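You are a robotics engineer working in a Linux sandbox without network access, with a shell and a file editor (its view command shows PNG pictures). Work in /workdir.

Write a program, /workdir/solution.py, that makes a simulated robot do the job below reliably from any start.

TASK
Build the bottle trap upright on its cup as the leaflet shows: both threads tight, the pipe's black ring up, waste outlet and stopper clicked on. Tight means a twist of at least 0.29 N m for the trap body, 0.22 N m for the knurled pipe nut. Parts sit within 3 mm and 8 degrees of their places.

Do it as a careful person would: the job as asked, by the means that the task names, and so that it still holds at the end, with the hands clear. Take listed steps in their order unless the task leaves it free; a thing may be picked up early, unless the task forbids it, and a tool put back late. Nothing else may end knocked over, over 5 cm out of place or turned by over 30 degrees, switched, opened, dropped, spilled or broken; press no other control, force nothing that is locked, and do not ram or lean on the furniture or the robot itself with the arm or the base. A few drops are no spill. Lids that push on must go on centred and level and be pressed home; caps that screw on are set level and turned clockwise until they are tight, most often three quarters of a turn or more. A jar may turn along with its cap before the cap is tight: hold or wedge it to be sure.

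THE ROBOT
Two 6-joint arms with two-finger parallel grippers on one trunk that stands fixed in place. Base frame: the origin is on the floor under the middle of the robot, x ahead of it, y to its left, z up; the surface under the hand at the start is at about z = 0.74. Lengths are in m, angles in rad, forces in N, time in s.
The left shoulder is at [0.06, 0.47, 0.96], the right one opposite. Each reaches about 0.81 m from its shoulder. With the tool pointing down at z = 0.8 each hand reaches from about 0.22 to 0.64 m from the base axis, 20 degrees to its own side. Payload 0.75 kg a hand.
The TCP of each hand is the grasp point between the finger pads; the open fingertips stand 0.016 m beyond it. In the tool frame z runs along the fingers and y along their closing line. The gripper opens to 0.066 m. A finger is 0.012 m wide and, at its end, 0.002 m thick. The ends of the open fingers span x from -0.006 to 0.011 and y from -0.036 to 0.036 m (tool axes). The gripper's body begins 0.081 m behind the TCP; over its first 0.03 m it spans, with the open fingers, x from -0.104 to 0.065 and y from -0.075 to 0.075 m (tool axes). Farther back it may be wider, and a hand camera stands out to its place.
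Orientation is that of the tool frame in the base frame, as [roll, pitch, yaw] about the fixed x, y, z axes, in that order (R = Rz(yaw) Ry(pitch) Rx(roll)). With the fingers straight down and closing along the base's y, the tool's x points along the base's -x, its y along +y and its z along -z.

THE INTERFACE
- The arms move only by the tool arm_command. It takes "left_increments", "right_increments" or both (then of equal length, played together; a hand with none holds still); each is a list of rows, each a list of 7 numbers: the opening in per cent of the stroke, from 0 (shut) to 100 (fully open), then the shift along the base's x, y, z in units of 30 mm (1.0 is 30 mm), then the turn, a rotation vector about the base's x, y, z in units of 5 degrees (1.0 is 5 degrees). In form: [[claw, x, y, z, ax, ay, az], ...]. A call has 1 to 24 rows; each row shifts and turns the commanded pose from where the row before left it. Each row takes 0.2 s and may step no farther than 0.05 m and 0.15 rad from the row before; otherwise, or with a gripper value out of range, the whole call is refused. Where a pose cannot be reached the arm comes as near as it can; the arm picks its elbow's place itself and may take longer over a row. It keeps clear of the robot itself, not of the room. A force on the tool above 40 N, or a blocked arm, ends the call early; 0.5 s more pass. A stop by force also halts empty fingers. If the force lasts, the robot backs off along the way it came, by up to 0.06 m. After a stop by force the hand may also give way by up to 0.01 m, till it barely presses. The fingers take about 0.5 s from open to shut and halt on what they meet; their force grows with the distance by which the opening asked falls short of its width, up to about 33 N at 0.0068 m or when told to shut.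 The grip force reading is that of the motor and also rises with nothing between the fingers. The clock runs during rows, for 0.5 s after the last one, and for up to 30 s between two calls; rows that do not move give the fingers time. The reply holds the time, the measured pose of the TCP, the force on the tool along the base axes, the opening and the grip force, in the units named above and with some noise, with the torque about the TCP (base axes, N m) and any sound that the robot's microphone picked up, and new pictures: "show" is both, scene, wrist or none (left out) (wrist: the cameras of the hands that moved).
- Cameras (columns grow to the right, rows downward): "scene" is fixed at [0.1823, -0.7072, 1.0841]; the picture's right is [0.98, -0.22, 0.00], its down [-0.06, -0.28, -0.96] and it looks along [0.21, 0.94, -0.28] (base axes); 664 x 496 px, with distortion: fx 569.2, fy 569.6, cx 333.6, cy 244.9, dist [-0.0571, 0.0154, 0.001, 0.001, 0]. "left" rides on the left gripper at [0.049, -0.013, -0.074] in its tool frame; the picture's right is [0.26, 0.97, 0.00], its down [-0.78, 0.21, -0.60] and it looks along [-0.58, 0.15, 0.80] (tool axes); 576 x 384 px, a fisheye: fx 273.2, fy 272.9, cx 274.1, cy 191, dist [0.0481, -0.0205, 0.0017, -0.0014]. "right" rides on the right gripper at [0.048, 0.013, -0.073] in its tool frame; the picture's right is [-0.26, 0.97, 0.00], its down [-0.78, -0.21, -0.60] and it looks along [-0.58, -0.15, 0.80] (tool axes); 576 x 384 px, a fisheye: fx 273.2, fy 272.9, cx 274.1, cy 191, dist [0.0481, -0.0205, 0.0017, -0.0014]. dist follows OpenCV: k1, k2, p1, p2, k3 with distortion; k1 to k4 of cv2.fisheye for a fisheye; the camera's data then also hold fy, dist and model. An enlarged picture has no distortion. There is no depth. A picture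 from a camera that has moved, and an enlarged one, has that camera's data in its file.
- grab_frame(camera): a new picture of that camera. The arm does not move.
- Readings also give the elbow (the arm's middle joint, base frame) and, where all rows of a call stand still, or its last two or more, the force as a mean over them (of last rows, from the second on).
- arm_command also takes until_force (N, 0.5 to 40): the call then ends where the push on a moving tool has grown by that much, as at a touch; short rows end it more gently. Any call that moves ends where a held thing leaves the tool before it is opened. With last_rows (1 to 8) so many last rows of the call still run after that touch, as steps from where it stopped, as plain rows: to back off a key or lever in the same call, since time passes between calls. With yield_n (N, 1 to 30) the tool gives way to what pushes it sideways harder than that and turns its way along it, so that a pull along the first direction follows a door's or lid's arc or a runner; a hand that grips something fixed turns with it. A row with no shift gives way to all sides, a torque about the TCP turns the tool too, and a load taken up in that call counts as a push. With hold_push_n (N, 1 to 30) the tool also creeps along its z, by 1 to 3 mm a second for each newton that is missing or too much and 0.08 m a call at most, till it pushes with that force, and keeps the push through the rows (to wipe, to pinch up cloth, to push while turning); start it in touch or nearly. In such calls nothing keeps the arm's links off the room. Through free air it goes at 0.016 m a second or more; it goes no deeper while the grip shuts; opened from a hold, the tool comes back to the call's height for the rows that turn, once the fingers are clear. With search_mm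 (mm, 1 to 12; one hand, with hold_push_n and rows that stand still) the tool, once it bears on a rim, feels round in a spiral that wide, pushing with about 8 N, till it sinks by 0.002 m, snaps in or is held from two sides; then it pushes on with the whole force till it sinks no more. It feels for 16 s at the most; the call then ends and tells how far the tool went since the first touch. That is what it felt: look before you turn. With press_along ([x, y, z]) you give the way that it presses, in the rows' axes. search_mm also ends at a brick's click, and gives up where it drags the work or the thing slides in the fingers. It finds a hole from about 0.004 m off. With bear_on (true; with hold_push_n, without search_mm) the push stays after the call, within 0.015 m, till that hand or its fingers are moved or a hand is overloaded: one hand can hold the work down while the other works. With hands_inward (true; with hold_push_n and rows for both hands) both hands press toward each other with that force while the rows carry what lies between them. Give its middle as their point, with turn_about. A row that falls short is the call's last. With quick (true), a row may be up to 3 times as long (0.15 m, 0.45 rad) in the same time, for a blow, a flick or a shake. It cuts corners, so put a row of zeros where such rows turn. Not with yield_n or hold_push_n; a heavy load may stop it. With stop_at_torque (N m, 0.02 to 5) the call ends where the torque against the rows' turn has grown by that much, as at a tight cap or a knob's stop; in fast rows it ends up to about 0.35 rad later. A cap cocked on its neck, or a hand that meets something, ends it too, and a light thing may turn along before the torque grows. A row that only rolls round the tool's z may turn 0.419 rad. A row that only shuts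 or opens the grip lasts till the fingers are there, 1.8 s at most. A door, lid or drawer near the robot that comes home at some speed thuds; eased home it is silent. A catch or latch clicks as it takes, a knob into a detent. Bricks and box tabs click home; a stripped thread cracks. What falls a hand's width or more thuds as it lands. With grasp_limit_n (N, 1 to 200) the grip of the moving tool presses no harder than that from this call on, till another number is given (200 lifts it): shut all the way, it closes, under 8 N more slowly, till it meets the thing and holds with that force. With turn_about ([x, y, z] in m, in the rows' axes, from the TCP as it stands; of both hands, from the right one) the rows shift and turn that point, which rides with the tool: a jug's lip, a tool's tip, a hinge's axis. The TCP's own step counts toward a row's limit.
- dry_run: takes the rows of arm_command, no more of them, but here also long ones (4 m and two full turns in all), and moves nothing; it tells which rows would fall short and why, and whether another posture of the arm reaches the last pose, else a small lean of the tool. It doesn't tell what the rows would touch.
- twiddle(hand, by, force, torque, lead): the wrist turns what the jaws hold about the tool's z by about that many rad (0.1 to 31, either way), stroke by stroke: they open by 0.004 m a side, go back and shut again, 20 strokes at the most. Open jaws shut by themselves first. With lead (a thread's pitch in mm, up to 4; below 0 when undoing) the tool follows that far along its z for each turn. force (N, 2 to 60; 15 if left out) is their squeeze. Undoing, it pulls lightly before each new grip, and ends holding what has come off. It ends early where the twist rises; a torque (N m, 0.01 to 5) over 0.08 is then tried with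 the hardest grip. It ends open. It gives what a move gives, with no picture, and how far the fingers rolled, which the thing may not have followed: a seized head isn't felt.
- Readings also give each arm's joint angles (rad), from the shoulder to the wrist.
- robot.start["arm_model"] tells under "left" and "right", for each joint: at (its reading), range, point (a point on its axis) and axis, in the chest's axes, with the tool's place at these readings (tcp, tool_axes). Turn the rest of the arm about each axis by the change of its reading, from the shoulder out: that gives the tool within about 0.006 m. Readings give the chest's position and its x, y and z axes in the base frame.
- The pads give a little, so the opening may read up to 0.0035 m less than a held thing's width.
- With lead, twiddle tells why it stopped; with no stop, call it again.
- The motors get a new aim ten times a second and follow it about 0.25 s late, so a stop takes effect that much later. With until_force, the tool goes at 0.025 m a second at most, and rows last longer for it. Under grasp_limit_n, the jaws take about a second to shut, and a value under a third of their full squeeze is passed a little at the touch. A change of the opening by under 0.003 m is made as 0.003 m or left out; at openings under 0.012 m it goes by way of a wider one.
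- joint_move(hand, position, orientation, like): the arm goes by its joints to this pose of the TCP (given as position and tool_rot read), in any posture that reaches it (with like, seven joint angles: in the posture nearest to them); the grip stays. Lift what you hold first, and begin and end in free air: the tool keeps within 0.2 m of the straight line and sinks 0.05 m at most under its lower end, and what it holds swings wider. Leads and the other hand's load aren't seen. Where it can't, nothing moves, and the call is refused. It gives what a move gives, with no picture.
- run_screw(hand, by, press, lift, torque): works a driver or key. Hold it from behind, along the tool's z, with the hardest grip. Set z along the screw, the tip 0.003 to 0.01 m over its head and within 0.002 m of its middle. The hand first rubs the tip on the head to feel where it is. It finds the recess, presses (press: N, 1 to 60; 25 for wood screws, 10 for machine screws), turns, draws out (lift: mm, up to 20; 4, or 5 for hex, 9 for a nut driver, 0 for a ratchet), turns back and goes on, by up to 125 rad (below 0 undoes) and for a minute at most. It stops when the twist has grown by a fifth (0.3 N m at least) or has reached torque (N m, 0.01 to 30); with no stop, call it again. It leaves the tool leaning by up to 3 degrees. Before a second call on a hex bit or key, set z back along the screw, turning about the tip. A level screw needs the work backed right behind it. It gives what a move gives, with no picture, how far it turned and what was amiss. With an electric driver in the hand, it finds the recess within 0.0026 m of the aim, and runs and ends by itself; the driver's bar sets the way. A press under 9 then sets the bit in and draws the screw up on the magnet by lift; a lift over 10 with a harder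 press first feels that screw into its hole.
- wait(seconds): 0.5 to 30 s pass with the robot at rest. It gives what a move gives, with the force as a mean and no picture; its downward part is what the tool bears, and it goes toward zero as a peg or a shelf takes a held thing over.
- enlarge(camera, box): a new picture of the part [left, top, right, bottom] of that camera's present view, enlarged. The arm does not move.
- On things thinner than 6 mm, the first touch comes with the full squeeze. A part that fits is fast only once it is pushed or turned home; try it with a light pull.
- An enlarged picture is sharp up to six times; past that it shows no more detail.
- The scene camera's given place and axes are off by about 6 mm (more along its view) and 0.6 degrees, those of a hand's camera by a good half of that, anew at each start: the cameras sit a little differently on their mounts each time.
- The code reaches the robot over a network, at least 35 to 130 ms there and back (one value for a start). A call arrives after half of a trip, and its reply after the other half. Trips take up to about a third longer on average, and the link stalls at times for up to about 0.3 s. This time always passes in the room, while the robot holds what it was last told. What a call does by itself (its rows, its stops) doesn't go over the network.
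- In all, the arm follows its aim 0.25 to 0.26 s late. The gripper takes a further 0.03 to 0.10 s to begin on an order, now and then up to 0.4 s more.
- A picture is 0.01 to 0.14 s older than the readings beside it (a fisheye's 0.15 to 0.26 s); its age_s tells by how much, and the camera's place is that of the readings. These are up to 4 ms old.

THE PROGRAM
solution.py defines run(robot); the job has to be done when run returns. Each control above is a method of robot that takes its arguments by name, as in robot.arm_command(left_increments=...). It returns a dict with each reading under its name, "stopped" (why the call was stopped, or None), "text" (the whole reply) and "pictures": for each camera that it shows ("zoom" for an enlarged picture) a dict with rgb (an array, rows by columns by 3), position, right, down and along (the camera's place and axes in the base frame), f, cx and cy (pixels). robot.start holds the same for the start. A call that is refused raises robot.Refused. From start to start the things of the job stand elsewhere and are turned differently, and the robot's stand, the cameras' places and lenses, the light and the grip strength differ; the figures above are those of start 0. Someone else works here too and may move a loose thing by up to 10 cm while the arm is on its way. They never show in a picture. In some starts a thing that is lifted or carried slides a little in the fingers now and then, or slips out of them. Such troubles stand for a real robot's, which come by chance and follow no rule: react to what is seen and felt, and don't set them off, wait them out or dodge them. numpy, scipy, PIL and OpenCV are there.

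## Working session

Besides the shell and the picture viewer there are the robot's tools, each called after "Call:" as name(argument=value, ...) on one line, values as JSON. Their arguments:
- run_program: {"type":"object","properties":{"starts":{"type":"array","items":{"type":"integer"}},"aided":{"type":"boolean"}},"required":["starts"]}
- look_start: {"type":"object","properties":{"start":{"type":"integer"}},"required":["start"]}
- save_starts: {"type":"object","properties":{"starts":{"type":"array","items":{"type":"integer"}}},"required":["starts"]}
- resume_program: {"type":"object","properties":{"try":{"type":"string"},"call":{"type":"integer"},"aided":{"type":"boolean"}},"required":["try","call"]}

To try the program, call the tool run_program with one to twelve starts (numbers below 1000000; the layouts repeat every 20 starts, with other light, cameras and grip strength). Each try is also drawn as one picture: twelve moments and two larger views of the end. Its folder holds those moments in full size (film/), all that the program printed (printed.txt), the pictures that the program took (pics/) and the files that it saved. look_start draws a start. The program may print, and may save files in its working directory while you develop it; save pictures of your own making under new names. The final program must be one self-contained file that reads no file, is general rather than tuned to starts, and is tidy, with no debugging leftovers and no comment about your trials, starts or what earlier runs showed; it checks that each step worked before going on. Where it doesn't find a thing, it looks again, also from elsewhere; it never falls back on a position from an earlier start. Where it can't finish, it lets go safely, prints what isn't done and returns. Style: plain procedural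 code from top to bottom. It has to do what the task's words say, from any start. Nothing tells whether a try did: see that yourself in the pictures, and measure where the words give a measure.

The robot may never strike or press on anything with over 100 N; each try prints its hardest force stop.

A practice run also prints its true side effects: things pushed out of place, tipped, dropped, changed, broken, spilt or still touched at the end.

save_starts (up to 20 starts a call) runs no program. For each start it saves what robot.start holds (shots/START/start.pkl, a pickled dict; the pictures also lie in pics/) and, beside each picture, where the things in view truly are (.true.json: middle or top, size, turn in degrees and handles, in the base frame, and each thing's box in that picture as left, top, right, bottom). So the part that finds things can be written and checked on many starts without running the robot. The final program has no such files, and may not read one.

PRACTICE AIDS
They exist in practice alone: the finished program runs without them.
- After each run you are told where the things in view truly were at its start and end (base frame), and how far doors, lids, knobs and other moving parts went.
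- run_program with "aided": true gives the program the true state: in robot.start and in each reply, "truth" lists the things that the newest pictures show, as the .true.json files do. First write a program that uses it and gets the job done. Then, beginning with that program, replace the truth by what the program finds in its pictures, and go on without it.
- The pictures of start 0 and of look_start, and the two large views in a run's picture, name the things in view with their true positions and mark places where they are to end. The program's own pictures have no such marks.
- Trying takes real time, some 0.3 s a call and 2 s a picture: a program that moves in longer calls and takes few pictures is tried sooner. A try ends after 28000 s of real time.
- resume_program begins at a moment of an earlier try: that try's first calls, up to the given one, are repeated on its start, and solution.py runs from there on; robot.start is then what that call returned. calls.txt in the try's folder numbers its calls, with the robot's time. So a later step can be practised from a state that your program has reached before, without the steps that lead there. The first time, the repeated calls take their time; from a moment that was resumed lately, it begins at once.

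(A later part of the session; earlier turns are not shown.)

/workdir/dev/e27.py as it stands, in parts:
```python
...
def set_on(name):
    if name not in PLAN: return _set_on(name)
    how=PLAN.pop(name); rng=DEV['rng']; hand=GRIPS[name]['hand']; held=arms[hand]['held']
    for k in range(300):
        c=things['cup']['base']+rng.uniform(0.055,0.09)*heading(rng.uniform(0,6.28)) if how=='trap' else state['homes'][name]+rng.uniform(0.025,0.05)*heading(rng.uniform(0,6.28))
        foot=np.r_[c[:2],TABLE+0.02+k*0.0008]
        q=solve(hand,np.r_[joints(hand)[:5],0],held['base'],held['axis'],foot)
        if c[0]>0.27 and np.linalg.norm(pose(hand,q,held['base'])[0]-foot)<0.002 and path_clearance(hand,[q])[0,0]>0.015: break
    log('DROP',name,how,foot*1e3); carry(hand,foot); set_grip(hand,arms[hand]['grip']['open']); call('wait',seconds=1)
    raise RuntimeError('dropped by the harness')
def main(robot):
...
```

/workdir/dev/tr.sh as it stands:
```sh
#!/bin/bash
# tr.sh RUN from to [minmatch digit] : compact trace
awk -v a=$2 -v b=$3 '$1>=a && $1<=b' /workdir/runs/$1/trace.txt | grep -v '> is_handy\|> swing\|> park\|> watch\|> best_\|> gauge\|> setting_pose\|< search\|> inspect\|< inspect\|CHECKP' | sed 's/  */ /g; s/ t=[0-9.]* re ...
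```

Call:
run_program(starts=[72,68,64,1,7,11,14,3], aided=true)

```text
start 72: the program ran to its end; ended at 1220 s after 633 calls; force stops 0; side effects: none; picture: runs/042_start72/film.png
truly, at the start (base frame, m): trap cup middle [0.43, 0.139, 0.77], turned -83.0 degrees; cup seal middle [0.315, 0.337, 0.755], turned -99.0 degrees; inlet pipe middle [0.5, -0.074, 0.795], turned -99.0 degrees; pipe washer middle [0.377, 0.409, 0.756], turned -99.0 degrees; hair sieve middle [0.416, -0.061, 0.762], turned -99.0 degrees; trap body middle [0.481, 0.363, 0.783], turned -99.0 degrees; knurled pipe nut middle [0.332, -0.049, 0.755], turned -99.0 degrees; waste outlet middle [0.443, -0.151, 0.765], turned -99.0 degrees; mushroom stopper middle [0.349, -0.137, 0.755], turned -99.0 degrees; brown waste tray middle [0.405, -0.1, 0.745], turned -99.0 degrees; brown trap tray middle [0.405, 0.364, 0.746], turned -99.0 degrees; bottle trap leaflet middle [0.684, 0.176, 0.873], turned -89.0 degrees
truly, at the end (base frame, m): trap cup middle [0.33, 0.085, 0.77], turned 134.0 degrees; cup seal middle [0.33, 0.085, 0.788], turned 84.0 degrees; inlet pipe middle [0.329, 0.086, 0.859], turned -68.0 degrees; pipe washer middle [0.33, 0.085, 0.869], turned -101.0 degrees; hair sieve middle [0.329, 0.086, 0.929], turned -169.0 degrees; trap body middle [0.332, 0.1, 0.828], turned 80.0 degrees; knurled pipe nut middle [0.33, 0.085, 0.866], turned -94.0 degrees; waste outlet middle [0.329, 0.086, 0.915], turned -76.0 degrees; mushroom stopper middle [0.329, 0.086, 0.948], turned -83.0 degrees; brown trap tray middle [0.405, 0.364, 0.746], turned -99.0 degrees; brown waste tray middle [0.405, -0.1, 0.745], turned -99.0 degrees; bottle trap leaflet middle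 [0.684, 0.176, 0.873], turned -89.0 degrees
{'washer': 'stand', 'nut': 'trap', 'sieve': 'trap', 'seal': 'stand'}
The bottle trap is built.
real 1811

start 68: the program ran to its end; ended at 1078 s after 572 calls; force stops 0; side effects: none; picture: runs/042_start68/film.png
truly, at the start (base frame, m): trap cup middle [0.449, 0.159, 0.77], turned -89.0 degrees; cup seal middle [0.311, 0.366, 0.755], turned -95.0 degrees; inlet pipe middle [0.508, 0.012, 0.795], turned -77.0 degrees; pipe washer middle [0.367, 0.441, 0.756], turned -95.0 degrees; hair sieve middle [0.425, -0.007, 0.762], turned -77.0 degrees; trap body middle [0.474, 0.403, 0.783], turned -95.0 degrees; knurled pipe nut middle [0.342, -0.025, 0.755], turned -77.0 degrees; waste outlet middle [0.483, -0.081, 0.765], turned -77.0 degrees; mushroom stopper middle [0.39, -0.102, 0.755], turned -77.0 degrees; brown waste tray middle [0.429, -0.047, 0.745], turned -77.0 degrees; brown trap tray middle [0.399, 0.399, 0.746], turned -95.0 degrees
truly, at the end (base frame, m): trap cup middle [0.323, 0.08, 0.77], turned 121.0 degrees; cup seal middle [0.323, 0.08, 0.788], turned 109.0 degrees; inlet pipe middle [0.323, 0.08, 0.859], turned -64.0 degrees; pipe washer middle [0.324, 0.08, 0.869], turned -156.0 degrees; hair sieve middle [0.323, 0.081, 0.929], turned -65.0 degrees; trap body middle [0.325, 0.094, 0.828], turned 83.0 degrees; knurled pipe nut middle [0.323, 0.08, 0.866], turned -67.0 degrees; waste outlet middle [0.323, 0.08, 0.915], turned -56.0 degrees; mushroom stopper middle [0.323, 0.081, 0.948], turned -62.0 degrees; brown trap tray middle [0.399, 0.399, 0.746], turned -95.0 degrees; brown waste tray middle [0.429, -0.047, 0.745], turned -77.0 degrees
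{'washer': 'trap', 'nut': 'trap', 'stopper': 'trap'}
The bottle trap is built.
real 1596

start 64: the program ran to its end; ended at 1251 s after 648 calls; force stops 0; side effects: none; picture: runs/042_start64/film.png
truly, at the start (base frame, m): trap cup middle [0.471, 0.198, 0.77], turned -105.0 degrees; cup seal middle [0.328, 0.361, 0.755], turned -90.0 degrees; inlet pipe middle [0.491, -0.02, 0.795], turned -91.0 degrees; pipe washer middle [0.378, 0.441, 0.756], turned -90.0 degrees; hair sieve middle [0.406, -0.018, 0.762], turned -91.0 degrees; trap body middle [0.488, 0.412, 0.783], turned -90.0 degrees; knurled pipe nut middle [0.321, -0.016, 0.755], turned -91.0 degrees; waste outlet middle [0.444, -0.104, 0.765], turned -91.0 degrees; mushroom stopper middle [0.349, -0.102, 0.755], turned -91.0 degrees; brown waste tray middle [0.4, -0.058, 0.745], turned -91.0 degrees; brown trap tray middle [0.413, 0.401, 0.746], turned -90.0 degrees
truly, at the end (base frame, m): trap cup middle [0.316, 0.074, 0.77], turned 94.0 degrees; cup seal middle [0.316, 0.074, 0.788], turned 68.0 degrees; inlet pipe middle [0.315, 0.074, 0.859], turned -40.0 degrees; pipe washer middle [0.315, 0.074, 0.869], turned -107.0 degrees; trap body middle [0.318, 0.088, 0.828], turned 81.0 degrees; knurled pipe nut middle [0.316, 0.074, 0.866], turned -62.0 degrees; waste outlet middle [0.315, 0.074, 0.915], turned -71.0 degrees; mushroom stopper middle [0.315, 0.073, 0.948], turned -79.0 degrees; brown trap tray middle [0.413, 0.401, 0.746], turned -90.0 degrees; brown waste tray middle [0.4, -0.058, 0.745], turned -91.0 degrees
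{'washer': 'trap', 'nut': 'trap', 'stopper': 'trap', 'seal': 'trap'}
The bottle trap is built.
real 1840

start 1: the program ran to its end; ended at 1180 s after 611 calls; force stops 0; side effects: none; picture: runs/042_start1/film.png
truly, at the start (base frame, m): trap cup middle [0.39, 0.247, 0.77], turned -69.0 degrees; cup seal middle [0.297, 0.415, 0.755], turned -95.0 degrees; inlet pipe middle [0.453, 0.041, 0.795], turned -95.0 degrees; pipe washer middle [0.354, 0.491, 0.756], turned -95.0 degrees; hair sieve middle [0.368, 0.048, 0.762], turned -95.0 degrees; trap body middle [0.461, 0.452, 0.783], turned -95.0 degrees; knurled pipe nut middle [0.284, 0.056, 0.755], turned -95.0 degrees; waste outlet middle [0.401, -0.04, 0.765], turned -95.0 degrees; mushroom stopper middle [0.306, -0.031, 0.755], turned -95.0 degrees; brown waste tray middle [0.36, 0.009, 0.745], turned -95.0 degrees; brown trap tray middle [0.385, 0.448, 0.746], turned -95.0 degrees; bottle trap leaflet middle [0.681, 0.163, 0.873], turned -91.0 degrees
truly, at the end (base frame, m): trap cup middle [0.308, 0.157, 0.77], turned 145.0 degrees; cup seal middle [0.308, 0.157, 0.788], turned 53.0 degrees; inlet pipe middle [0.308, 0.158, 0.859], turned -65.0 degrees; pipe washer middle [0.308, 0.158, 0.869], turned -68.0 degrees; hair sieve middle [0.332, 0.095, 0.766], turned -88.0 degrees; trap body middle [0.31, 0.172, 0.828], turned 83.0 degrees; knurled pipe nut middle [0.308, 0.157, 0.866], turned -88.0 degrees; waste outlet middle [0.308, 0.158, 0.915], turned -79.0 degrees; mushroom stopper middle [0.306, -0.031, 0.755], turned -95.0 degrees; brown trap tray middle [0.385, 0.448, 0.746], turned -95.0 degrees; brown waste tray middle [0.36, 0.009, 0.745], turned -95.0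 degrees; bottle trap leaflet middle [0.681, 0.163, 0.873], turned -91.0 degrees
{'washer': 'stand', 'sieve': 'trap', 'stopper': 'trap', 'seal': 'stand'}
Stopped because the right arm cannot reach its goal. Not done: put in the sieve, put on the stopper, click the stopper home.
real 1705

start 7: the program ran to its end; ended at 1228 s after 628 calls; force stops 0; side effects: none; picture: runs/042_start7/film.png
truly, at the start (base frame, m): trap cup middle [0.458, 0.254, 0.77], turned -92.0 degrees; cup seal middle [0.346, 0.41, 0.755], turned -91.0 degrees; inlet pipe middle [0.5, 0.055, 0.795], turned -80.0 degrees; pipe washer middle [0.398, 0.488, 0.756], turned -91.0 degrees; hair sieve middle [0.416, 0.04, 0.762], turned -80.0 degrees; trap body middle [0.507, 0.456, 0.783], turned -91.0 degrees; knurled pipe nut middle [0.333, 0.025, 0.755], turned -80.0 degrees; waste outlet middle [0.471, -0.037, 0.765], turned -80.0 degrees; mushroom stopper middle [0.377, -0.054, 0.755], turned -80.0 degrees; brown waste tray middle [0.418, -0.001, 0.745], turned -80.0 degrees; brown trap tray middle [0.431, 0.448, 0.746], turned -91.0 degrees; bottle trap leaflet middle [0.688, 0.265, 0.873], turned -90.0 degrees
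truly, at the end (base frame, m): trap cup middle [0.323, 0.121, 0.77], turned 112.0 degrees; cup seal middle [0.323, 0.121, 0.788], turned 95.0 degrees; inlet pipe middle [0.322, 0.121, 0.859], turned -66.0 degrees; pipe washer middle [0.323, 0.121, 0.869], turned 115.0 degrees; hair sieve middle [0.323, 0.12, 0.929], turned -66.0 degrees; trap body middle [0.324, 0.135, 0.828], turned 84.0 degrees; knurled pipe nut middle [0.323, 0.121, 0.866], turned -73.0 degrees; waste outlet middle [0.322, 0.121, 0.915], turned -58.0 degrees; mushroom stopper middle [0.323, 0.12, 0.948], turned -65.0 degrees; brown trap tray middle [0.432, 0.448, 0.746], turned -91.0 degrees; brown waste tray middle [0.418, -0.001, 0.745], turned -80.0 degrees; bottle trap leaflet middle [0.688, 0.265, 0.873], turned -90.0 degrees
{'washer': 'stand', 'outlet': 'trap', 'sieve': 'trap'}
The bottle trap is built.
real 1801

start 11: the program ran to its end; ended at 1298 s after 664 calls; force stops 0; side effects: none; picture: runs/042_start11/film.png
truly, at the start (base frame, m): trap cup middle [0.405, 0.213, 0.77], turned -73.0 degrees; cup seal middle [0.304, 0.437, 0.755], turned -97.0 degrees; inlet pipe middle [0.463, 0.02, 0.795], turned -111.0 degrees; pipe washer middle [0.362, 0.511, 0.756], turned -97.0 degrees; hair sieve middle [0.383, 0.049, 0.762], turned -111.0 degrees; trap body middle [0.468, 0.469, 0.783], turned -97.0 degrees; knurled pipe nut middle [0.304, 0.079, 0.755], turned -111.0 degrees; waste outlet middle [0.391, -0.044, 0.765], turned -111.0 degrees; mushroom stopper middle [0.302, -0.011, 0.755], turned -111.0 degrees; brown trap tray middle [0.393, 0.467, 0.746], turned -97.0 degrees; bottle trap leaflet middle [0.685, 0.179, 0.873], turned -82.0 degrees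; brown waste tray middle [0.364, 0.014, 0.745], turned -111.0 degrees
truly, at the end (base frame, m): trap cup middle [0.336, 0.178, 0.77], turned 149.0 degrees; cup seal middle [0.336, 0.178, 0.788], turned 146.0 degrees; inlet pipe middle [0.335, 0.178, 0.859], turned -94.0 degrees; pipe washer middle [0.335, 0.178, 0.869], turned -46.0 degrees; hair sieve middle [0.336, 0.178, 0.929], turned -84.0 degrees; trap body middle [0.336, 0.192, 0.828], turned 87.0 degrees; knurled pipe nut middle [0.336, 0.178, 0.866], turned -109.0 degrees; waste outlet middle [0.335, 0.178, 0.915], turned -95.0 degrees; mushroom stopper middle [0.336, 0.178, 0.948], turned -105.0 degrees; brown trap tray middle [0.393, 0.467, 0.746], turned -97.0 degrees; brown waste tray middle [0.364, 0.013, 0.745], turned -110.0 degrees; bottle trap leaflet middle [0.685, 0.179, 0.873], turned -82.0 degrees
{'washer': 'trap', 'stopper': 'trap', 'sieve': 'trap', 'seal': 'stand'}
The bottle trap is built.
real 1924

start 14: the program ran to its end; ended at 1262 s after 639 calls; force stops 0; side effects: none; picture: runs/042_start14/film.png
truly, at the start (base frame, m): trap cup middle [0.417, 0.163, 0.77], turned -66.0 degrees; cup seal middle [0.294, 0.388, 0.755], turned -100.0 degrees; inlet pipe middle [0.448, -0.011, 0.795], turned -90.0 degrees; pipe washer middle [0.357, 0.458, 0.756], turned -100.0 degrees; hair sieve middle [0.363, -0.011, 0.762], turned -90.0 degrees; trap body middle [0.46, 0.41, 0.783], turned -100.0 degrees; knurled pipe nut middle [0.278, -0.012, 0.755], turned -90.0 degrees; waste outlet middle [0.403, -0.096, 0.765], turned -90.0 degrees; mushroom stopper middle [0.308, -0.097, 0.755], turned -90.0 degrees; brown waste tray middle [0.358, -0.051,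 0.745], turned -90.0 degrees; brown trap tray middle [0.384, 0.413, 0.746], turned -100.0 degrees; bottle trap leaflet middle [0.674, 0.2, 0.873], turned -88.0 degrees
truly, at the end (base frame, m): trap cup middle [0.319, 0.098, 0.77], turned 154.0 degrees; cup seal middle [0.319, 0.098, 0.788], turned 126.0 degrees; inlet pipe middle [0.319, 0.099, 0.859], turned -66.0 degrees; pipe washer middle [0.319, 0.099, 0.869], turned -5.0 degrees; hair sieve middle [0.319, 0.099, 0.929], turned -80.0 degrees; trap body middle [0.32, 0.113, 0.828], turned 85.0 degrees; knurled pipe nut middle [0.319, 0.098, 0.866], turned -80.0 degrees; waste outlet middle [0.319, 0.099, 0.915], turned -71.0 degrees; mushroom stopper middle [0.319, 0.099, 0.948], turned -76.0 degrees; brown trap tray middle [0.384, 0.413, 0.746], turned -100.0 degrees; brown waste tray middle [0.359, -0.049, 0.745], turned -90.0 degrees; bottle trap leaflet middle [0.674, 0.2, 0.873], turned -88.0 degrees
{'washer': 'stand', 'stopper': 'trap', 'seal': 'trap'}
The bottle trap is built.
real 1805

start 3: the program ran to its end; ended at 1454 s after 753 calls; force stops 1, the hardest at 40 N; side effects: none; picture: runs/042_start3/film.png
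truly, at the start (base frame, m): trap cup middle [0.379, 0.116, 0.77], turned -109.0 degrees; cup seal middle [0.289, 0.32, 0.755], turned -95.0 degrees; inlet pipe middle [0.465, -0.056, 0.795], turned -90.0 degrees; pipe washer middle [0.347, 0.395, 0.756], turned -95.0 degrees; hair sieve middle [0.38, -0.056, 0.762], turned -90.0 degrees; trap body middle [0.453, 0.356, 0.783], turned -95.0 degrees; knurled pipe nut middle [0.295, -0.056, 0.755], turned -90.0 degrees; waste outlet middle [0.419, -0.141, 0.765], turned -90.0 degrees; mushroom stopper middle [0.324, -0.141, 0.755], turned -90.0 degrees; brown waste tray middle [0.375, -0.096, 0.745], turned -90.0 degrees; brown trap tray middle [0.378, 0.352, 0.746], turned -95.0 degrees; bottle trap leaflet middle [0.655, 0.131, 0.873], turned -94.0 degrees
truly, at the end (base frame, m): trap cup middle [0.324, 0.074, 0.77], turned 104.0 degrees; cup seal middle [0.324, 0.074, 0.788], turned 79.0 degrees; inlet pipe middle [0.325, 0.073, 0.859], turned -67.0 degrees; pipe washer middle [0.324, 0.074, 0.869], turned -137.0 degrees; trap body middle [0.326, 0.088, 0.828], turned 84.0 degrees; knurled pipe nut middle [0.324, 0.074, 0.866], turned -85.0 degrees; waste outlet middle [0.325, 0.073, 0.915], turned -68.0 degrees; mushroom stopper middle [0.325, 0.073, 0.948], turned -73.0 degrees; brown trap tray middle [0.378, 0.352, 0.746], turned -95.0 degrees; brown waste tray middle [0.374, -0.099, 0.745], turned -90.0 degrees; bottle trap leaflet middle [0.655, 0.131, 0.873], turned -94.0 degrees
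{'washer': 'trap', 'stopper': 'trap', 'sieve': 'trap', 'seal': 'trap'}
The bottle trap is built.
real 2050
```

```bash
cd /workdir; python3 dev/summ.py '042*' 900 | sed "s/('dropped by the harness')/DROP/g; s/the force on the tool passed its li//g"; grep -h "choose_site \[" runs/042_start*/trace.txt | awk '{print $1,$4,$5,$6}' | tr '\n' ';' | cut -c1-100
```

```text
042_start1 75:DROP 79:find(left,  90:('the left arm cannot reach its goal') 100:('the left arm cannot reach its goal') T0.44 322:DROP 326:find(left,  T0.43 548:DROP 552:find(right,  570:('the right arm cannot reach its goal') 576:('the right arm cannot reach its goal') 581:('the right arm cannot reach its goal') 586:('the right arm cannot reach its goal') 591:('the right arm cannot reach its goal') 596:('the right arm cannot reach its goal') 601:('the right arm cannot reach its goal')
042_start3 73:DROP 77:find(left,  205:STOP 1 (left hand):  205:('the left arm was stopped: stopped in row 1 (left hand): the force on 218:('the trap is not seen under the hand') T0.45 336:DROP 340:find(left,  T0.36 591:DROP 595:find(right,  614:find(right,  638:find(right,  688:DROP 692:find(right,  704:('the right hand is blocked')
042_start7 T0.47 283:DROP 287:find(left,  T0.35 464:DROP 468:find(right,  outletx6 549:DROP 553:find(right, 
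042_start11 79:DROP 83:find(left,  153:find(right,  156:reapproach T0.42 303:DROP 307:find(left,  T0.38 537:DROP 541:find(right,  563:find(right,  612:DROP 616:find(right, 
042_start14 73:DROP 77:find(left,  85:find(left,  102:reapproach T0.50 339:DROP 343:find(left,  T0.38 586:DROP 590:find(right, 
042_start64 71:DROP 75:find(left,  197:('the body is not seen on the trap') 219:('the body is not seen on the trap') T0.42 327:DROP 331:find(left,  376:DROP 380:find(right,  T0.34 597:DROP 601:find(right, 
042_start68 T0.44 257:DROP 261:find(left,  310:DROP 314:find(right,  T0.37 524:DROP 528:find(right, 
042_start72 43:find(left,  46:reapproach 78:DROP 82:find(left,  T0.47 287:DROP 291:find(left,  341:DROP 345:find(right,  T0.36 527:DROP 531:find(right,  554:find(right, 
40 [365.5 193.5 740.;82 [369.3 192.9 740.;94 [369.3 192.9 740.;104 [369.3 192.9 740.;135 [365.7 193.
```

```bash
cd /workdir && W=150 dev/tr.sh 042_start1 552 577 0.75 | grep -v "fit sieve.*T[0-9]" | head -60; echo; W=150 dev/tr.sh 042_start1 82 108 0.7 | head -50
```

```text
 552 right -> [313 56.7 835.7] rows 5 err [0.8 0.4 0.3] q [64 34 97 -3 6 0] F [3.8, 6.9, -2.9]
 552 > find_again(right, {sieve})
 553 right -> [257.2 -61 1019 ] rows 13 err [0.8 -0.5 -1 ] q [64 6 92 0 65 -3] F [-0.4, -0.5, -3.2]
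 554 > search(right, {}, sieve, {}, [329.9 92.7])
 555 fit sieve base [328.9 93.7 741.9] moved [0 -0.6 2.6] axis [-0.9 -13.5] m 0.85 [sieve [327 91 744] yaw -85.0 tilt 14]
 555 > add(sieve)
 555 > shift_trap(sieve)
 555 < is_handy True
 555 > choose_site(sieve)
 555 < is_handy True
 555 < choose_site [312.5 159.5 740 ]
 555 < shift_trap True
 555 > take(sieve)
 555 < is_handy True
 555 < best_angle 0.6981
 555 > approach(sieve, {}, 0.6981, 0.0000)
 557 right -> [295.5 18.8 864 ] rows 11 err [-0.2 -0.3 -1 ] q [63 25 104 1 14 -3] F [0.8, -0.1, 1.4]
 558 fit sieve base [331.9 96.9 749.1] moved [3.1 3.2 7.2] axis [-1.2 -14.1] m 0.89 [sieve [327 91 744] yaw -85.0 tilt 14]
 559 right -> [318.9 63 818.6] rows 5 err [0.7 0.3 0.1] q [63 38 91 1 14 -4] F [-2.2, -5.8, 2.8]
 560 fit sieve base [331.8 97.1 749.1] moved [-0.1 0.2 -0 ] axis [-1.3 -14.1] m 0.83 [sieve [327 91 744] yaw -85.0 tilt 14]
 561 right -> [330 86.9 785.9] rows 8 err [0.7 1 -0.8] q [63 46 83 1 14 -3] F [-2.0, -5.4, 2.7]
 562 right -> [329.5 86.4 788.3] rows 2 err [0.3 0.5 1.6] q [63 45 83 1 14 -3] F [2.0, 4.7, -3.5]
 563 right -> [329.7 87 788.8] rows 2 err [0.5 1.1 2 ] q [63 45 84 -1 13 -2] F [0.8, 1.2, 1.9]
 564 right -> [328.3 85.8 785.8] rows 2 err [-0.9 -0.1 -1 ] q [64 46 84 -0 14 -2] F [-2.2, -3.9, 1.8]
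 564 < approach True
 565 grip 0.0 right tcp=[328.4 86.6 786.4] lag=[-1 25 4 8 3 -11] F=[0.7, 1.3, 0.0] M=[-0.1, 0.14, -0.06] gap=0.0078 grip=32.2
 566 fit sieve base [332.7 96.9 750.1] moved [0.9 -0.2 1 ] axis [-5.6 -13.8] m 0.83 [sieve [327 91 744] yaw -85.0 tilt 14]
 567 right -> [327.3 87.1 809.5] rows 4 err [-0.1 0.3 -0.9] q [64 43 84 -0 16 -2] F [3.1, 5.3, -3.8]
 568 fit sieve base [331.9 97.5 773.1] moved [0.1 0.1 -0.1] axis [-5.9 -13.6] m 0.83 [sieve [326 91 768] yaw -85.0 tilt 14]
 568 > find_trap(left, 0.1950)
 569 left -> [229.1 260.2 958.7] rows 4 err [-1.3 -0.2 -1.5] q [51 -33 145 2 36 0] F [1.3, 0.3, 2.1]
 570 fit cup+outlet base [312.2 159.2 740.1] moved [-0.2 -0.3 -0.1] axis [0.1 0.1] m 0.76 sp 84/84.0 [cup [308 157 740] yaw 146.0 tilt 0]
 570 > set_on(sieve)
 570 EXC RuntimeError('the right arm cannot reach its goal') 
 570 EXC RuntimeError('the right arm cannot reach its goal') 
 570 > recover()
 571 grip 0.066 left tcp=[229.2 260.8 957.9] lag=[-0 6 11 -3 1 5] F=[0.9, -0.4, -0.5] M=[0.0, 0.08, 0.02] gap=0.0661 grip=0.1
 571 > withdraw(left)
 572 left -> [213.5 281.5 1001.6] rows 5 err [0.6 0.7 0.8] q [51 -42 142 2 49 -0] F [0.5, -0.3, -2.7]
 573 right -> [330.5 96 833.4] rows 5 err [-0.4 0.2 0.9] q [64 47 63 -0 47 -3] F [-2.8, -6.4, 0.8]
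 573 > add(sieve)
 573 > find_trap(left, 0.1950)
 575 left -> [230.7 259.3 960.4] rows 4 err [0.2 -1 0.3] q [51 -33 145 1 36 1] F [-0.1, 0.6, 2.6]
 576 fit cup+outlet base [312.7 159.3 740.3] moved [0.3 -0.1 0.2] axis [0 0] m 0.77 sp 84/84.0 [cup [308 157 740] yaw 146.0 tilt 0]
 576 > set_on(sieve)
 576 EXC RuntimeError('the right arm cannot reach its goal') 
 576 EXC RuntimeError('the right arm cannot reach its goal') 
 576 > recover()
 577 grip 0.066 left tcp=[231.1 259.3 960.2] lag=[2 6 9 -8 -3 12] F=[-0.1, 0.2, 0.6] M=[0.04, 0.09, 0.01] gap=0.0661 grip=0.1
 577 > withdraw(left)

 82 fit seal base [272.4 414.3 749.8] moved [0 0.3 6.8] axis [5.4 -3 ] m 0.82 [seal [272 412 745] yaw -90.0 tilt 10]
 82 fit seal base [273.4 414.1 750.7] moved [0.4 0.2 2.1] axis [-11.3 0.6] m 0.82 [seal [272 412 745] yaw -90.0 tilt 10]
 82 fit seal base [272.4 414.3 750.3] moved [0.5 0.1 1.8] axis [6.3 -3.3] m 0.83 [seal [272 412 745] yaw -90.0 tilt 10]
 82 fit seal base [272.7 414.5 749.8] moved [0.1 0.1 1.3] axis [-0.6 -6.6] m 0.84 [seal [272 412 745] yaw -90.0 tilt 10]
 82 fit seal base [272.4 414.2 750.1] moved [0.3 0.7 1.6] axis [5.9 -2.1] m 0.83 [seal [272 412 745] yaw -90.0 tilt 10]
 82 fit seal base [272.4 414.4 750.3] moved [0.5 -0.5 -3.5] axis [5.5 -5 ] m 0.81 [seal [272 412 745] yaw -90.0 tilt 10]
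 82 fit seal base [273.2 414.1 751.2] moved [-0.1 -0.2 -2.6] axis [-14.5 0.9] m 0.81 [seal [272 412 745] yaw -90.0 tilt 10]
 82 fit seal base [273.2 414 751 ] moved [0.3 1 -2.8] axis [-13 3.8] m 0.79 [seal [272 412 745] yaw -90.0 tilt 10]
 82 fit seal base [272.7 414.5 749.9] moved [0.2 1.5 -3.9] axis [-0.3 -7.2] m 0.83 [seal [272 412 745] yaw -90.0 tilt 10]
 82 fit seal base [272.4 414.3 750.1] moved [0 0.1 0.1] axis [5.8 -3.2] m 0.83 [seal [272 412 745] yaw -90.0 tilt 10]
 82 fit seal base [272.4 414.3 750.1] moved [0 0 -0.1] axis [5.8 -3.3] m 0.83 [seal [272 412 745] yaw -90.0 tilt 10]
 82 fit seal base [272.7 414.5 749.9] moved [-0 -0 -0] axis [0.5 -6.4] m 0.83 [seal [272 412 745] yaw -90.0 tilt 10]
 82 fit seal base [272.5 414.4 749.8] moved [-0.3 -0.1 0 ] axis [4.5 -4.4] m 0.83 [seal [272 412 745] yaw -90.0 tilt 10]
 82 > add(seal)
 82 > shift_trap(seal)
 82 < is_handy True
 82 > choose_site(seal)
 82 < is_handy True
 82 < choose_site [369.3 192.9 740 ]
 82 < shift_trap True
 82 > take(seal)
 82 < is_handy True
 82 < best_angle -2.7925
 82 > approach(seal, {}, 0.0000, -2.7925)
 85 left -> [253.8 397.8 877 ] rows 34 err [0 0.4 -0.8] q [20 -16 145 2 51 160] F [2.0, 0.0, 1.0]
 86 fit seal base [274.4 413.6 748.5] moved [1.7 -0.9 -1.3] axis [-9.1 -0.1] m 0.85 [seal [272 412 745] yaw -90.0 tilt 10]
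 87 left -> [257.7 396.8 807 ] rows 5 err [2.5 0.1 0.6] q [20 -2 150 2 32 160] F [0.7, 0.2, 1.6]
 88 fit seal base [274.3 413.2 749.2] moved [-0.2 -0.4 0.7] axis [-9.8 0.5] m 0.86 [seal [272 412 745] yaw -90.0 tilt 10]
 89 TEXT ["left hand out of reach, approached as far as the arm can: row 4 (row 4: the arm would meet the robot's body; short by 0.003 m and 0.0 rad)"
 90 EXC RuntimeError('the left arm cannot reach its goal') 
 90 EXC RuntimeError('the left arm cannot reach its goal') 
 90 EXC RuntimeError('the left arm cannot reach its goal') 
 90 > recover()
 91 grip 0.066 left tcp=[256.5 396.8 788.9] lag=[-3 10 3 -1 -1 -2] F=[1.6, -0.5, -2.4] M=[-0.02, -0.06, -0.04] gap=0.0658 grip=0.0
 91 > withdraw(left)
 92 left -> [255.9 396.8 838.5] rows 5 err [-0.7 0 -0.4] q [21 -9 148 2 41 161] F [-0.9, 0.2, -2.9]
 93 grip 0.066 right tcp=[275.8 6.3 894.2] lag=[0 18 10 -1 -4 4] F=[0.4, 0.4, 0.0] M=[-0.05, 0.07, -0.01] gap=0.0661 grip=0.0
 93 > withdraw(right)
 94 right -> [265.3 -17.8 937.6] rows 5 err [0.3 -0.2 0.7] q [65 13 104 0 35 -2] F [2.8, 5.0, -0.3]
 94 > add(seal)
 94 > shift_trap(seal)
 94 < is_handy True
 94 > choose_site(seal)
 94 < is_handy True
 94 < choose_site [369.3 192.9 740 ]
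 94 < shift_trap True
 94 > take(seal)
 94 < is_handy True
 94 < best_angle -2.7925
 94 > approach(seal, {}, 0.0000, -2.7925)
```

```bash
cd /workdir && W=170 dev/tr.sh 042_start3 192 226 0.3 | head -70; echo; W=150 dev/tr.sh 042_start3 695 716 0.6 | head -40
```

```text
 192 left -> [347.6 89.9 883.1] rows 3 err [-0.9 -0.2 -0.8] q [53 30 81 0 69 -167] F [0.6, -1.0, -2.0]
 192 > thread_left(body)
 193 fit body base [354.3 89.8 791.6] moved [2.8 1.6 -1.9] axis [0.5 0.4] m 0.65 sp -72/-72.0 [body [357.8 83.8 792 ] yaw -72.0 tilt 0]
 193 fit cup+seal base [354.4 89.6 740 ] moved [3 1.4 -0 ] axis [-0.4 -0.4] m 0.68 [cup [357 85 740] yaw -119.0 tilt 0]
 193 < gauge ([0 0.2 51.8], {body})
 193 < thread_left 0.0018
 193 > twist(body, 5.8000, 14)
 193 > grip_top(body, -2.9000)
 198 left -> [352 88.8 892 ] rows 72 err [0.5 0.5 0.1] q [53 29 81 0 68 164] F [2.4, -2.7, -1.1]
 199 fit cup+body base [350.5 89.5 740.7] moved [-1 1.2 0.7] axis [0.6 -0.8] m 0.61 sp -73/-72.0 [cup [357 85 740] yaw -119.0 tilt 0]
 200 left -> [351.9 88.7 873.7] rows 5 err [0.3 0.8 -0.2] q [53 31 82 0 65 164] F [0.9, -1.0, 1.5]
 201 grip 0.0 left tcp=[351.5 89.1 872.2] lag=[-2 19 16 -0 -5 -3] F=[-1.3, 0.4, 0.5] M=[-0.03, 0.03, 0.01] gap=0.0391 grip=33.0
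 201 < grip_top array
 205 STOP stopped in row 1 (left hand): the force on the tool passed its limit at 40 N (the readings are from after the stop); the commanded pose is now the measured one
 205 TEXT ['stopped in row 1 (left hand): the force on the tool passed its limit at 40 N (the readings are from after the stop); the commanded pose is now the measured on
 205 EXC RuntimeError('the left arm was stopped: stopped in row 1 (left hand): the force on the tool passed its limit at 40 N (the readings are from after the stop); the 
 205 EXC RuntimeError('the left arm was stopped: stopped in row 1 (left hand): the force on the tool passed its limit at 40 N (the readings are from after the stop); the 
 205 EXC RuntimeError('the left arm was stopped: stopped in row 1 (left hand): the force on the tool passed its limit at 40 N (the readings are from after the stop); the 
 205 > recover()
 206 grip 0.066 left tcp=[351 86.8 870 ] lag=[0 6 -9 -6 4 2] F=[0.5, -1.1, -3.4] M=[-0.13, 0.0, 0.03] gap=0.0661 grip=0.0
 206 > withdraw(left)
 209 left -> [357 77.5 989.5] rows 5 err [0.4 -2 0.5] q [53 27 66 -0 84 -167] F [1.0, -0.5, -1.8]
 210 grip 0.066 right tcp=[276.3 -63.8 848.9] lag=[0 18 6 -1 1 0] F=[-0.6, -0.6, -0.4] M=[0.07, -0.07, 0.03] gap=0.0661 grip=0.1
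 210 > withdraw(right)
 211 right -> [263.6 -87.8 891 ] rows 5 err [-0.3 -0.9 -0.5] q [62 8 122 -4 21 -2] F [2.0, 3.6, -2.0]
 211 > screw(body)
 211 > make_room()
 211 > find_trap(right, 0.0500)
 212 right -> [266.6 -70.8 849.7] rows 4 err [-0.3 -0.3 -0.3] q [63 15 120 -5 14 -1] F [-1.8, -4.1, 1.6]
 213 fit cup+body base [355.7 94.9 736.1] moved [5.9 5.5 -3.9] axis [0.9 1.8] m 0.62 [cup [356 85 740] yaw -128.0 tilt 0]
 213 > run_down(body)
 213 > thread_left(body)
 214 fit body base [353.8 89.6 790.2] moved [-2.6 -7.3 1.9] axis [-0.1 0.4] m 0.61 [body [357 85 791] yaw -42.0 tilt 0]
 214 fit cup+seal base [355 91.3 739.2] moved [-1.3 -5.6 2.7] axis [-0.7 -0.1] m 0.67 [cup [356 85 740] yaw -128.0 tilt 0]
 214 < gauge ([0 -0.5 50.6], {body})
 214 < thread_left 0.0006
 214 > twist(body, 5.8000, 14)
 214 > grip_top(body, -2.9000)
 217 left -> [353.6 96.9 886 ] rows 68 err [-2.8 0.1 -1.3] q [52 29 82 0 67 165] F [-0.3, 2.1, 1.3]
 218 fit cup+body base [348.4 91.4 735.5] moved [-8 -5.5 -1 ] axis [1.2 -0.6] m 0.37 sp -45/-42.0 [cup [356 85 740] yaw -128.0 tilt 0]
 218 EXC RuntimeError('the trap is not seen under the hand') 
 218 EXC RuntimeError('the trap is not seen under the hand') 
 218 EXC RuntimeError('the trap is not seen under the hand') 
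 218 EXC RuntimeError('the trap is not seen under the hand') 
 218 > recover()
 219 grip 0.066 left tcp=[353.8 96.7 886 ] lag=[1 19 13 0 -4 2] F=[1.3, -0.9, 0.9] M=[-0.02, 0.08, 0.01] gap=0.0661 grip=0.1
 219 > withdraw(left)
 220 left -> [354.4 95.8 936.5] rows 5 err [0.5 -0.7 0.5] q [52 26 77 0 75 164] F [0.5, -1.2, -2.6]
 221 grip 0.066 right tcp=[266.9 -68.2 850.9] lag=[2 17 7 -5 -0 4] F=[1.1, 0.9, -0.1] M=[-0.09, 0.07, -0.05] gap=0.0661 grip=0.2
 221 > withdraw(right)
 222 right -> [254.9 -91.7 893 ] rows 5 err [0.1 -0.1 -0.4] q [63 6 123 -4 21 -2] F [1.9, 4.3, -1.9]
 222 > screw(body)
 222 > make_room()
 222 > find_trap(right, 0.0500)
 223 right -> [273.7 -63.1 846.9] rows 4 err [0.7 -0.4 0.4] q [62 17 118 -4 14 -2] F [-1.3, -4.4, 1.6]
 224 fit cup+body base [354.2 90.6 740.4] moved [-2.2 -6.2 4 ] axis [-0.2 -0.3] m 0.75 [cup [356 85 740] yaw -128.0 tilt 0]
 224 > run_down(body)
 224 > thread_left(body)
 225 fit body base [353.8 89.9 789.9] moved [-0.2 -0.5 -1 ] axis [0 0.4] m 0.68 sp -40/-42.0 [body [357 85 791] yaw -42.0 tilt 0]
 225 fit cup+seal base [354.8 91.2 739.2] moved [0.8 0.8 -1.2] axis [-0.7 -0.1] m 0.67 [cup [356 85 740] yaw -128.0 tilt 0]
 225 < gauge ([0 -0.5 50.5], {body})
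 225 < thread_left 0.0005
 225 > twist(body, 5.8000, 14)
 225 > grip_top(body, -2.9000)

 696 fit stopper base [311.2 9.2 744.1] moved [0.9 -1.6 1.1] axis [-3.4 2.2] m 0.71 [stopper [321 18 738] yaw -75.0 tilt 5]
 696 fit stopper base [311.2 9.2 744 ] moved [-0.3 1.9 -1.3] axis [-3.5 2.3] m 0.71 [stopper [321 18 738] yaw -75.0 tilt 5]
 696 fit stopper base [315.3 16.7 735 ] moved [6 7.6 -10.4] axis [0.5 5.7] m 0.90 [stopper [321 18 738] yaw -75.0 tilt 5]
 696 fit stopper base [314.3 19.1 730.5] moved [7.5 9 -14.9] axis [2.4 -5.5] m 0.61 [stopper [321 18 738] yaw -75.0 tilt 5]
 696 fit stopper base [313.6 13.4 738.5] moved [1.5 3.9 -6.9] axis [-2.5 0.5] m 0.68 [stopper [321 18 738] yaw -75.0 tilt 5]
 696 fit stopper base [319.1 25.5 747.4] moved [7.8 12.2 -18.5] axis T74/-117 m 0.72 [stopper [321 18 738] yaw -75.0 tilt 5]
 696 fit stopper base [321.7 27.6 740.5] moved [7.6 19.8 -25.3] axis T72/-124 m 0.64 [stopper [321 18 738] yaw -75.0 tilt 5]
 696 fit stopper base [313.3 12.8 739.3] moved [2.1 3.6 -4.8] axis [-2.2 0.8] m 0.69 [stopper [321 18 738] yaw -75.0 tilt 5]
 696 fit stopper base [313.3 12.8 739.3] moved [2.1 3.6 -4.8] axis [-2.2 0.7] m 0.69 [stopper [321 18 738] yaw -75.0 tilt 5]
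 696 fit stopper base [315.3 16.8 734.9] moved [0 0.1 -0.1] axis [0.4 5.7] m 0.90 [stopper [321 18 738] yaw -75.0 tilt 5]
 696 > add(stopper)
 696 > shift_trap(stopper)
 696 < is_handy True
 696 > choose_site(stopper)
 696 < is_handy True
 696 < choose_site [320.6 77.6 740 ]
 696 < shift_trap True
 696 > take(stopper)
 696 < is_handy True
 696 < best_angle 0.6981
 696 > approach(stopper, {}, 0.6981, 0.0000)
 698 right -> [280.4 -49 841 ] rows 12 err [-0.4 -0.8 1 ] q [63 20 120 -4 2 -2] F [-1.5, -3.7, 2.0]
 699 fit stopper base [317.6 20.3 741.7] moved [2.3 3.6 6.8] axis [-0.2 5.4] m 0.95 [stopper [321 18 738] yaw -75.0 tilt 5]
 700 right -> [303.4 -4.6 792.1] rows 5 err [-0.5 0.4 -1.1] q [63 33 109 -3 -1 -2] F [-1.8, -3.4, 3.1]
 701 fit stopper base [317.4 21.2 741.7] moved [-0.2 -0 0 ] axis [-0.3 5.1] m 0.89 [stopper [321 18 738] yaw -75.0 tilt 5]
 702 right -> [315.3 20.9 766.1] rows 7 err [-0.3 2.2 3.6] q [63 40 101 -5 -0 -1] F [-1.4, -4.3, 4.8]
 703 right -> [316.1 21.1 765.7] rows 2 err [0.6 2.4 3.2] q [63 40 102 -5 -1 -2] F [-0.6, 0.6, 6.7]
 704 right -> [315.6 22.1 765.2] rows 2 err [0 3.4 2.7] q [63 41 101 -4 -1 -2] F [-2.6, -4.2, 6.7]
 704 EXC RuntimeError('the right hand is blocked') 
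 704 EXC RuntimeError('the right hand is blocked') 
 704 EXC RuntimeError('the right hand is blocked') 
 704 > recover()
 705 grip 0.066 left tcp=[233.6 206.3 1004 ] lag=[-3 10 8 2 3 -4] F=[0.0, 0.2, -0.4] M=[-0.06, 0.0, 0.0] gap=0.0657 grip=0.1
 706 grip 0.066 right tcp=[316.2 21.9 765.1] lag=[-0 13 3 -37 -1 33] F=[0.9, 0.8, 0.4] M=[-0.1, 0.03, 0.01] gap=0.0657 grip=0.0
 706 > withdraw(right)
 707 right -> [298.3 -9 797.2] rows 5 err [-2.9 -2.1 -5.9] q [63 32 110 -9 -0 2] F [2.4, 3.4, -4.0]
 707 > add(stopper)
 707 > shift_trap(stopper)
 707 < is_handy True
 707 > choose_site(stopper)
```

```bash
cd /workdir && W=150 dev/tr.sh 042_start64 185 226 0 | grep -v "rows\|grip\|withdraw" | head -40;  W=150 dev/tr.sh 042_start14 77 104 0.6 | grep -v "rows\|grip\|withdraw\|^ 80" | head -30; for s in 1 3 7 11 14 64 68 72; do echo -n "$s: "; grep -h "> take(cup)" runs/042_start$s/trace.txt | awk '{printf $1" "}'; echo; done
```

```text
 189 fit cup+body base [320.2 134.1 739.8] moved [-0.9 0.6 -0.2] axis [0.3 -0.4] m 0.71 sp -49/-49.0 [cup [322 134 740] yaw -128.0 tilt 0]
 196 > thread_left(body)
 197 fit body base [328.3 130.6 789.5] moved [7 -6.1 -0.5] axis [-0.1 0.5] m 0.69 [body [324.1 135.9 790 ] yaw -17.0 tilt 0]
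 197 fit cup+seal base [328.9 131.4 745 ] moved [7.7 -5.3 5 ] axis [-0.4 0.2] m 0.46 [cup [323 136 740] yaw -8.0 tilt 0]
 197 < gauge (None, {body})
 197 EXC RuntimeError('the body is not seen on the trap') 
 197 EXC RuntimeError('the body is not seen on the trap') 
 197 EXC RuntimeError('the body is not seen on the trap') 
 197 > recover()
 201 > screw(body)
 201 > make_room()
 201 > find_trap(right, 0.0500)
 204 fit cup+body base [328.7 130.9 739.6] moved [7.5 -5.8 -0.4] axis [-0.3 -0.1] m 0.76 sp -17/-17.0 [cup [323 136 740] yaw -8.0 tilt 0]
 204 > run_down(body)
 204 > thread_left(body)
 205 fit body base [328 130.2 789.1] moved [-0.3 -0.5 -0.6] axis [0 0.4] m 0.67 [body [324.1 135.9 790 ] yaw -17.0 tilt 0]
 205 fit cup+seal base [328.5 130.6 739.4] moved [0.2 -0.1 -0.3] axis [-0 0.3] m 0.65 [cup [323 136 740] yaw -8.0 tilt 0]
 205 < gauge ([-0.2 -0.2 49.5], {body})
 205 < thread_left -0.0005
 205 > twist(body, 5.8000, 14)
 210 fit cup+body base [320.9 135.7 739.8] moved [-7.4 5 0.2] axis [0.4 -0.3] m 0.72 sp -16/-17.0 [cup [323 136 740] yaw -8.0 tilt 0]
 218 > thread_left(body)
 219 fit body base [332.9 134.7 789.5] moved [7.4 -3.3 0 ] axis [-0.1 0.4] m 0.74 [body [328.3 141.4 790 ] yaw 20.0 tilt 0]
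 219 fit cup+seal base [332.6 134.2 745.1] moved [7.1 -3.8 5.1] axis [0 0.2] m 0.48 [cup [328 141 740] yaw 30.0 tilt 0]
 219 < gauge (None, {body})
 219 EXC RuntimeError('the body is not seen on the trap') 
 219 EXC RuntimeError('the body is not seen on the trap') 
 219 EXC RuntimeError('the body is not seen on the trap') 
 219 > recover()
 223 > screw(body)
 223 > make_room()
 223 > find_trap(right, 0.0500)
 225 fit cup+body base [332.5 134.5 740.8] moved [7 -3.4 0.8] axis [-0.1 0 ] m 0.79 [cup [328 141 740] yaw 30.0 tilt 0]
 225 > run_down(body)
 225 > thread_left(body)
 226 fit body base [333.3 135.7 789.7] moved [0.9 1.1 -0.4] axis [-0.6 -0.2] m 0.77 [body [328.3 141.4 790 ] yaw 20.0 tilt 0]
 226 fit cup+seal base [332.4 134.3 740.3] moved [0.1 -0.3 -0.4] axis [-0.2 0.3] m 0.66 [cup [328 141 740] yaw 30.0 tilt 0]
 226 < gauge ([0.5 0.2 49.8], {body})
 226 < thread_left -0.0002
 226 > twist(body, 5.8000, 14)
 77 > find_again(left, {seal})
 81 fit seal base [443.6 136.7 740.1] moved [3.1 -1.9 -2.9] axis [-0.1 0.4] m 0.89 [seal [439 139 740] yaw -118.0 tilt 0]
 81 fit seal base [448.7 132.8 727.9] moved [10.4 -8.3 -20.6] axis [3.1 -2.1] m 0.63 [seal [439 139 740] yaw -118.0 tilt 0]
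 81 fit seal base [441.6 138.2 742.1] moved [3.2 -1.8 -6.4] axis [-3.1 2.7] m 0.65 [seal [439 139 740] yaw -118.0 tilt 0]
 81 fit seal base [443.6 136.6 739.9] moved [6.7 -5.7 -8.6] axis [-0.1 0.4] m 0.89 [seal [439 139 740] yaw -118.0 tilt 0]
 81 fit seal base [448.7 132.8 727.9] moved [0 -0 -0] axis [3 -2] m 0.65 [seal [439 139 740] yaw -118.0 tilt 0]
 81 fit seal base [443.6 136.7 740 ] moved [2 -1.5 -2 ] axis [-0.1 0.4] m 0.89 [seal [439 139 740] yaw -118.0 tilt 0]
 81 fit seal base [443.6 136.7 740.1] moved [-0.1 0.1 0.1] axis [-0.1 0.4] m 0.90 [seal [439 139 740] yaw -118.0 tilt 0]
 81 fit seal base [443.6 136.7 740.1] moved [0 -0 -0] axis [-0.1 0.4] m 0.90 [seal [439 139 740] yaw -118.0 tilt 0]
 81 > add(seal)
 81 > shift_trap(seal)
 81 < is_handy True
 81 > choose_site(seal)
 81 < is_handy True
 81 < choose_site [362.2 120.6 740 ]
 81 < shift_trap True
 81 > take(seal)
 81 < is_handy True
 81 < best_angle -0.3491
 81 > approach(seal, {}, 0.0000, -0.3491)
 83 fit seal base [442.9 136.7 740.5] moved [-0.7 -0 0.4] axis [2.4 -1.1] m 0.87 [seal [439 139 740] yaw -118.0 tilt 0]
 85 > find_again(left, {seal})
 87 > search(left, {}, seal, {}, [413.5 163.7])
 93 > search(left, {}, seal, {}, [353.5 243.7])
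 99 > search(left, {}, seal, {}, [353.5 83.7])
 101 > search(left, {}, seal, {}, [493.5 163.7])
 102 fit seal base [513.6 110.5 739.4] moved [4.1 -3.1 -3.6] axis [-0.1 0.3] m 0.90 [seal [510 114 740] yaw -116.0 tilt 0]
 102 fit seal base [511.1 112.5 741.5] moved [5.5 -4.7 -7 ] axis [-3.5 2.9] m 0.64 [seal [510 114 740] yaw -116.0 tilt 0]
 102 fit seal base [511.1 112.4 741.4] moved [3.1 -3.1 -7.1] axis [-3.6 2.8] m 0.64 [seal [510 114 740] yaw -116.0 tilt 0]
 102 fit seal base [513.6 110.5 739.4] moved [-0.5 -0.4 2.2] axis [-0.1 0.3] m 0.90 [seal [510 114 740] yaw -116.0 tilt 0]
1: 41 257 
3: 41 81 275 346 394 
7: 43 220 
11: 46 
14: 39 276 
64: 38 265 
68: 41 
72: 39 
```

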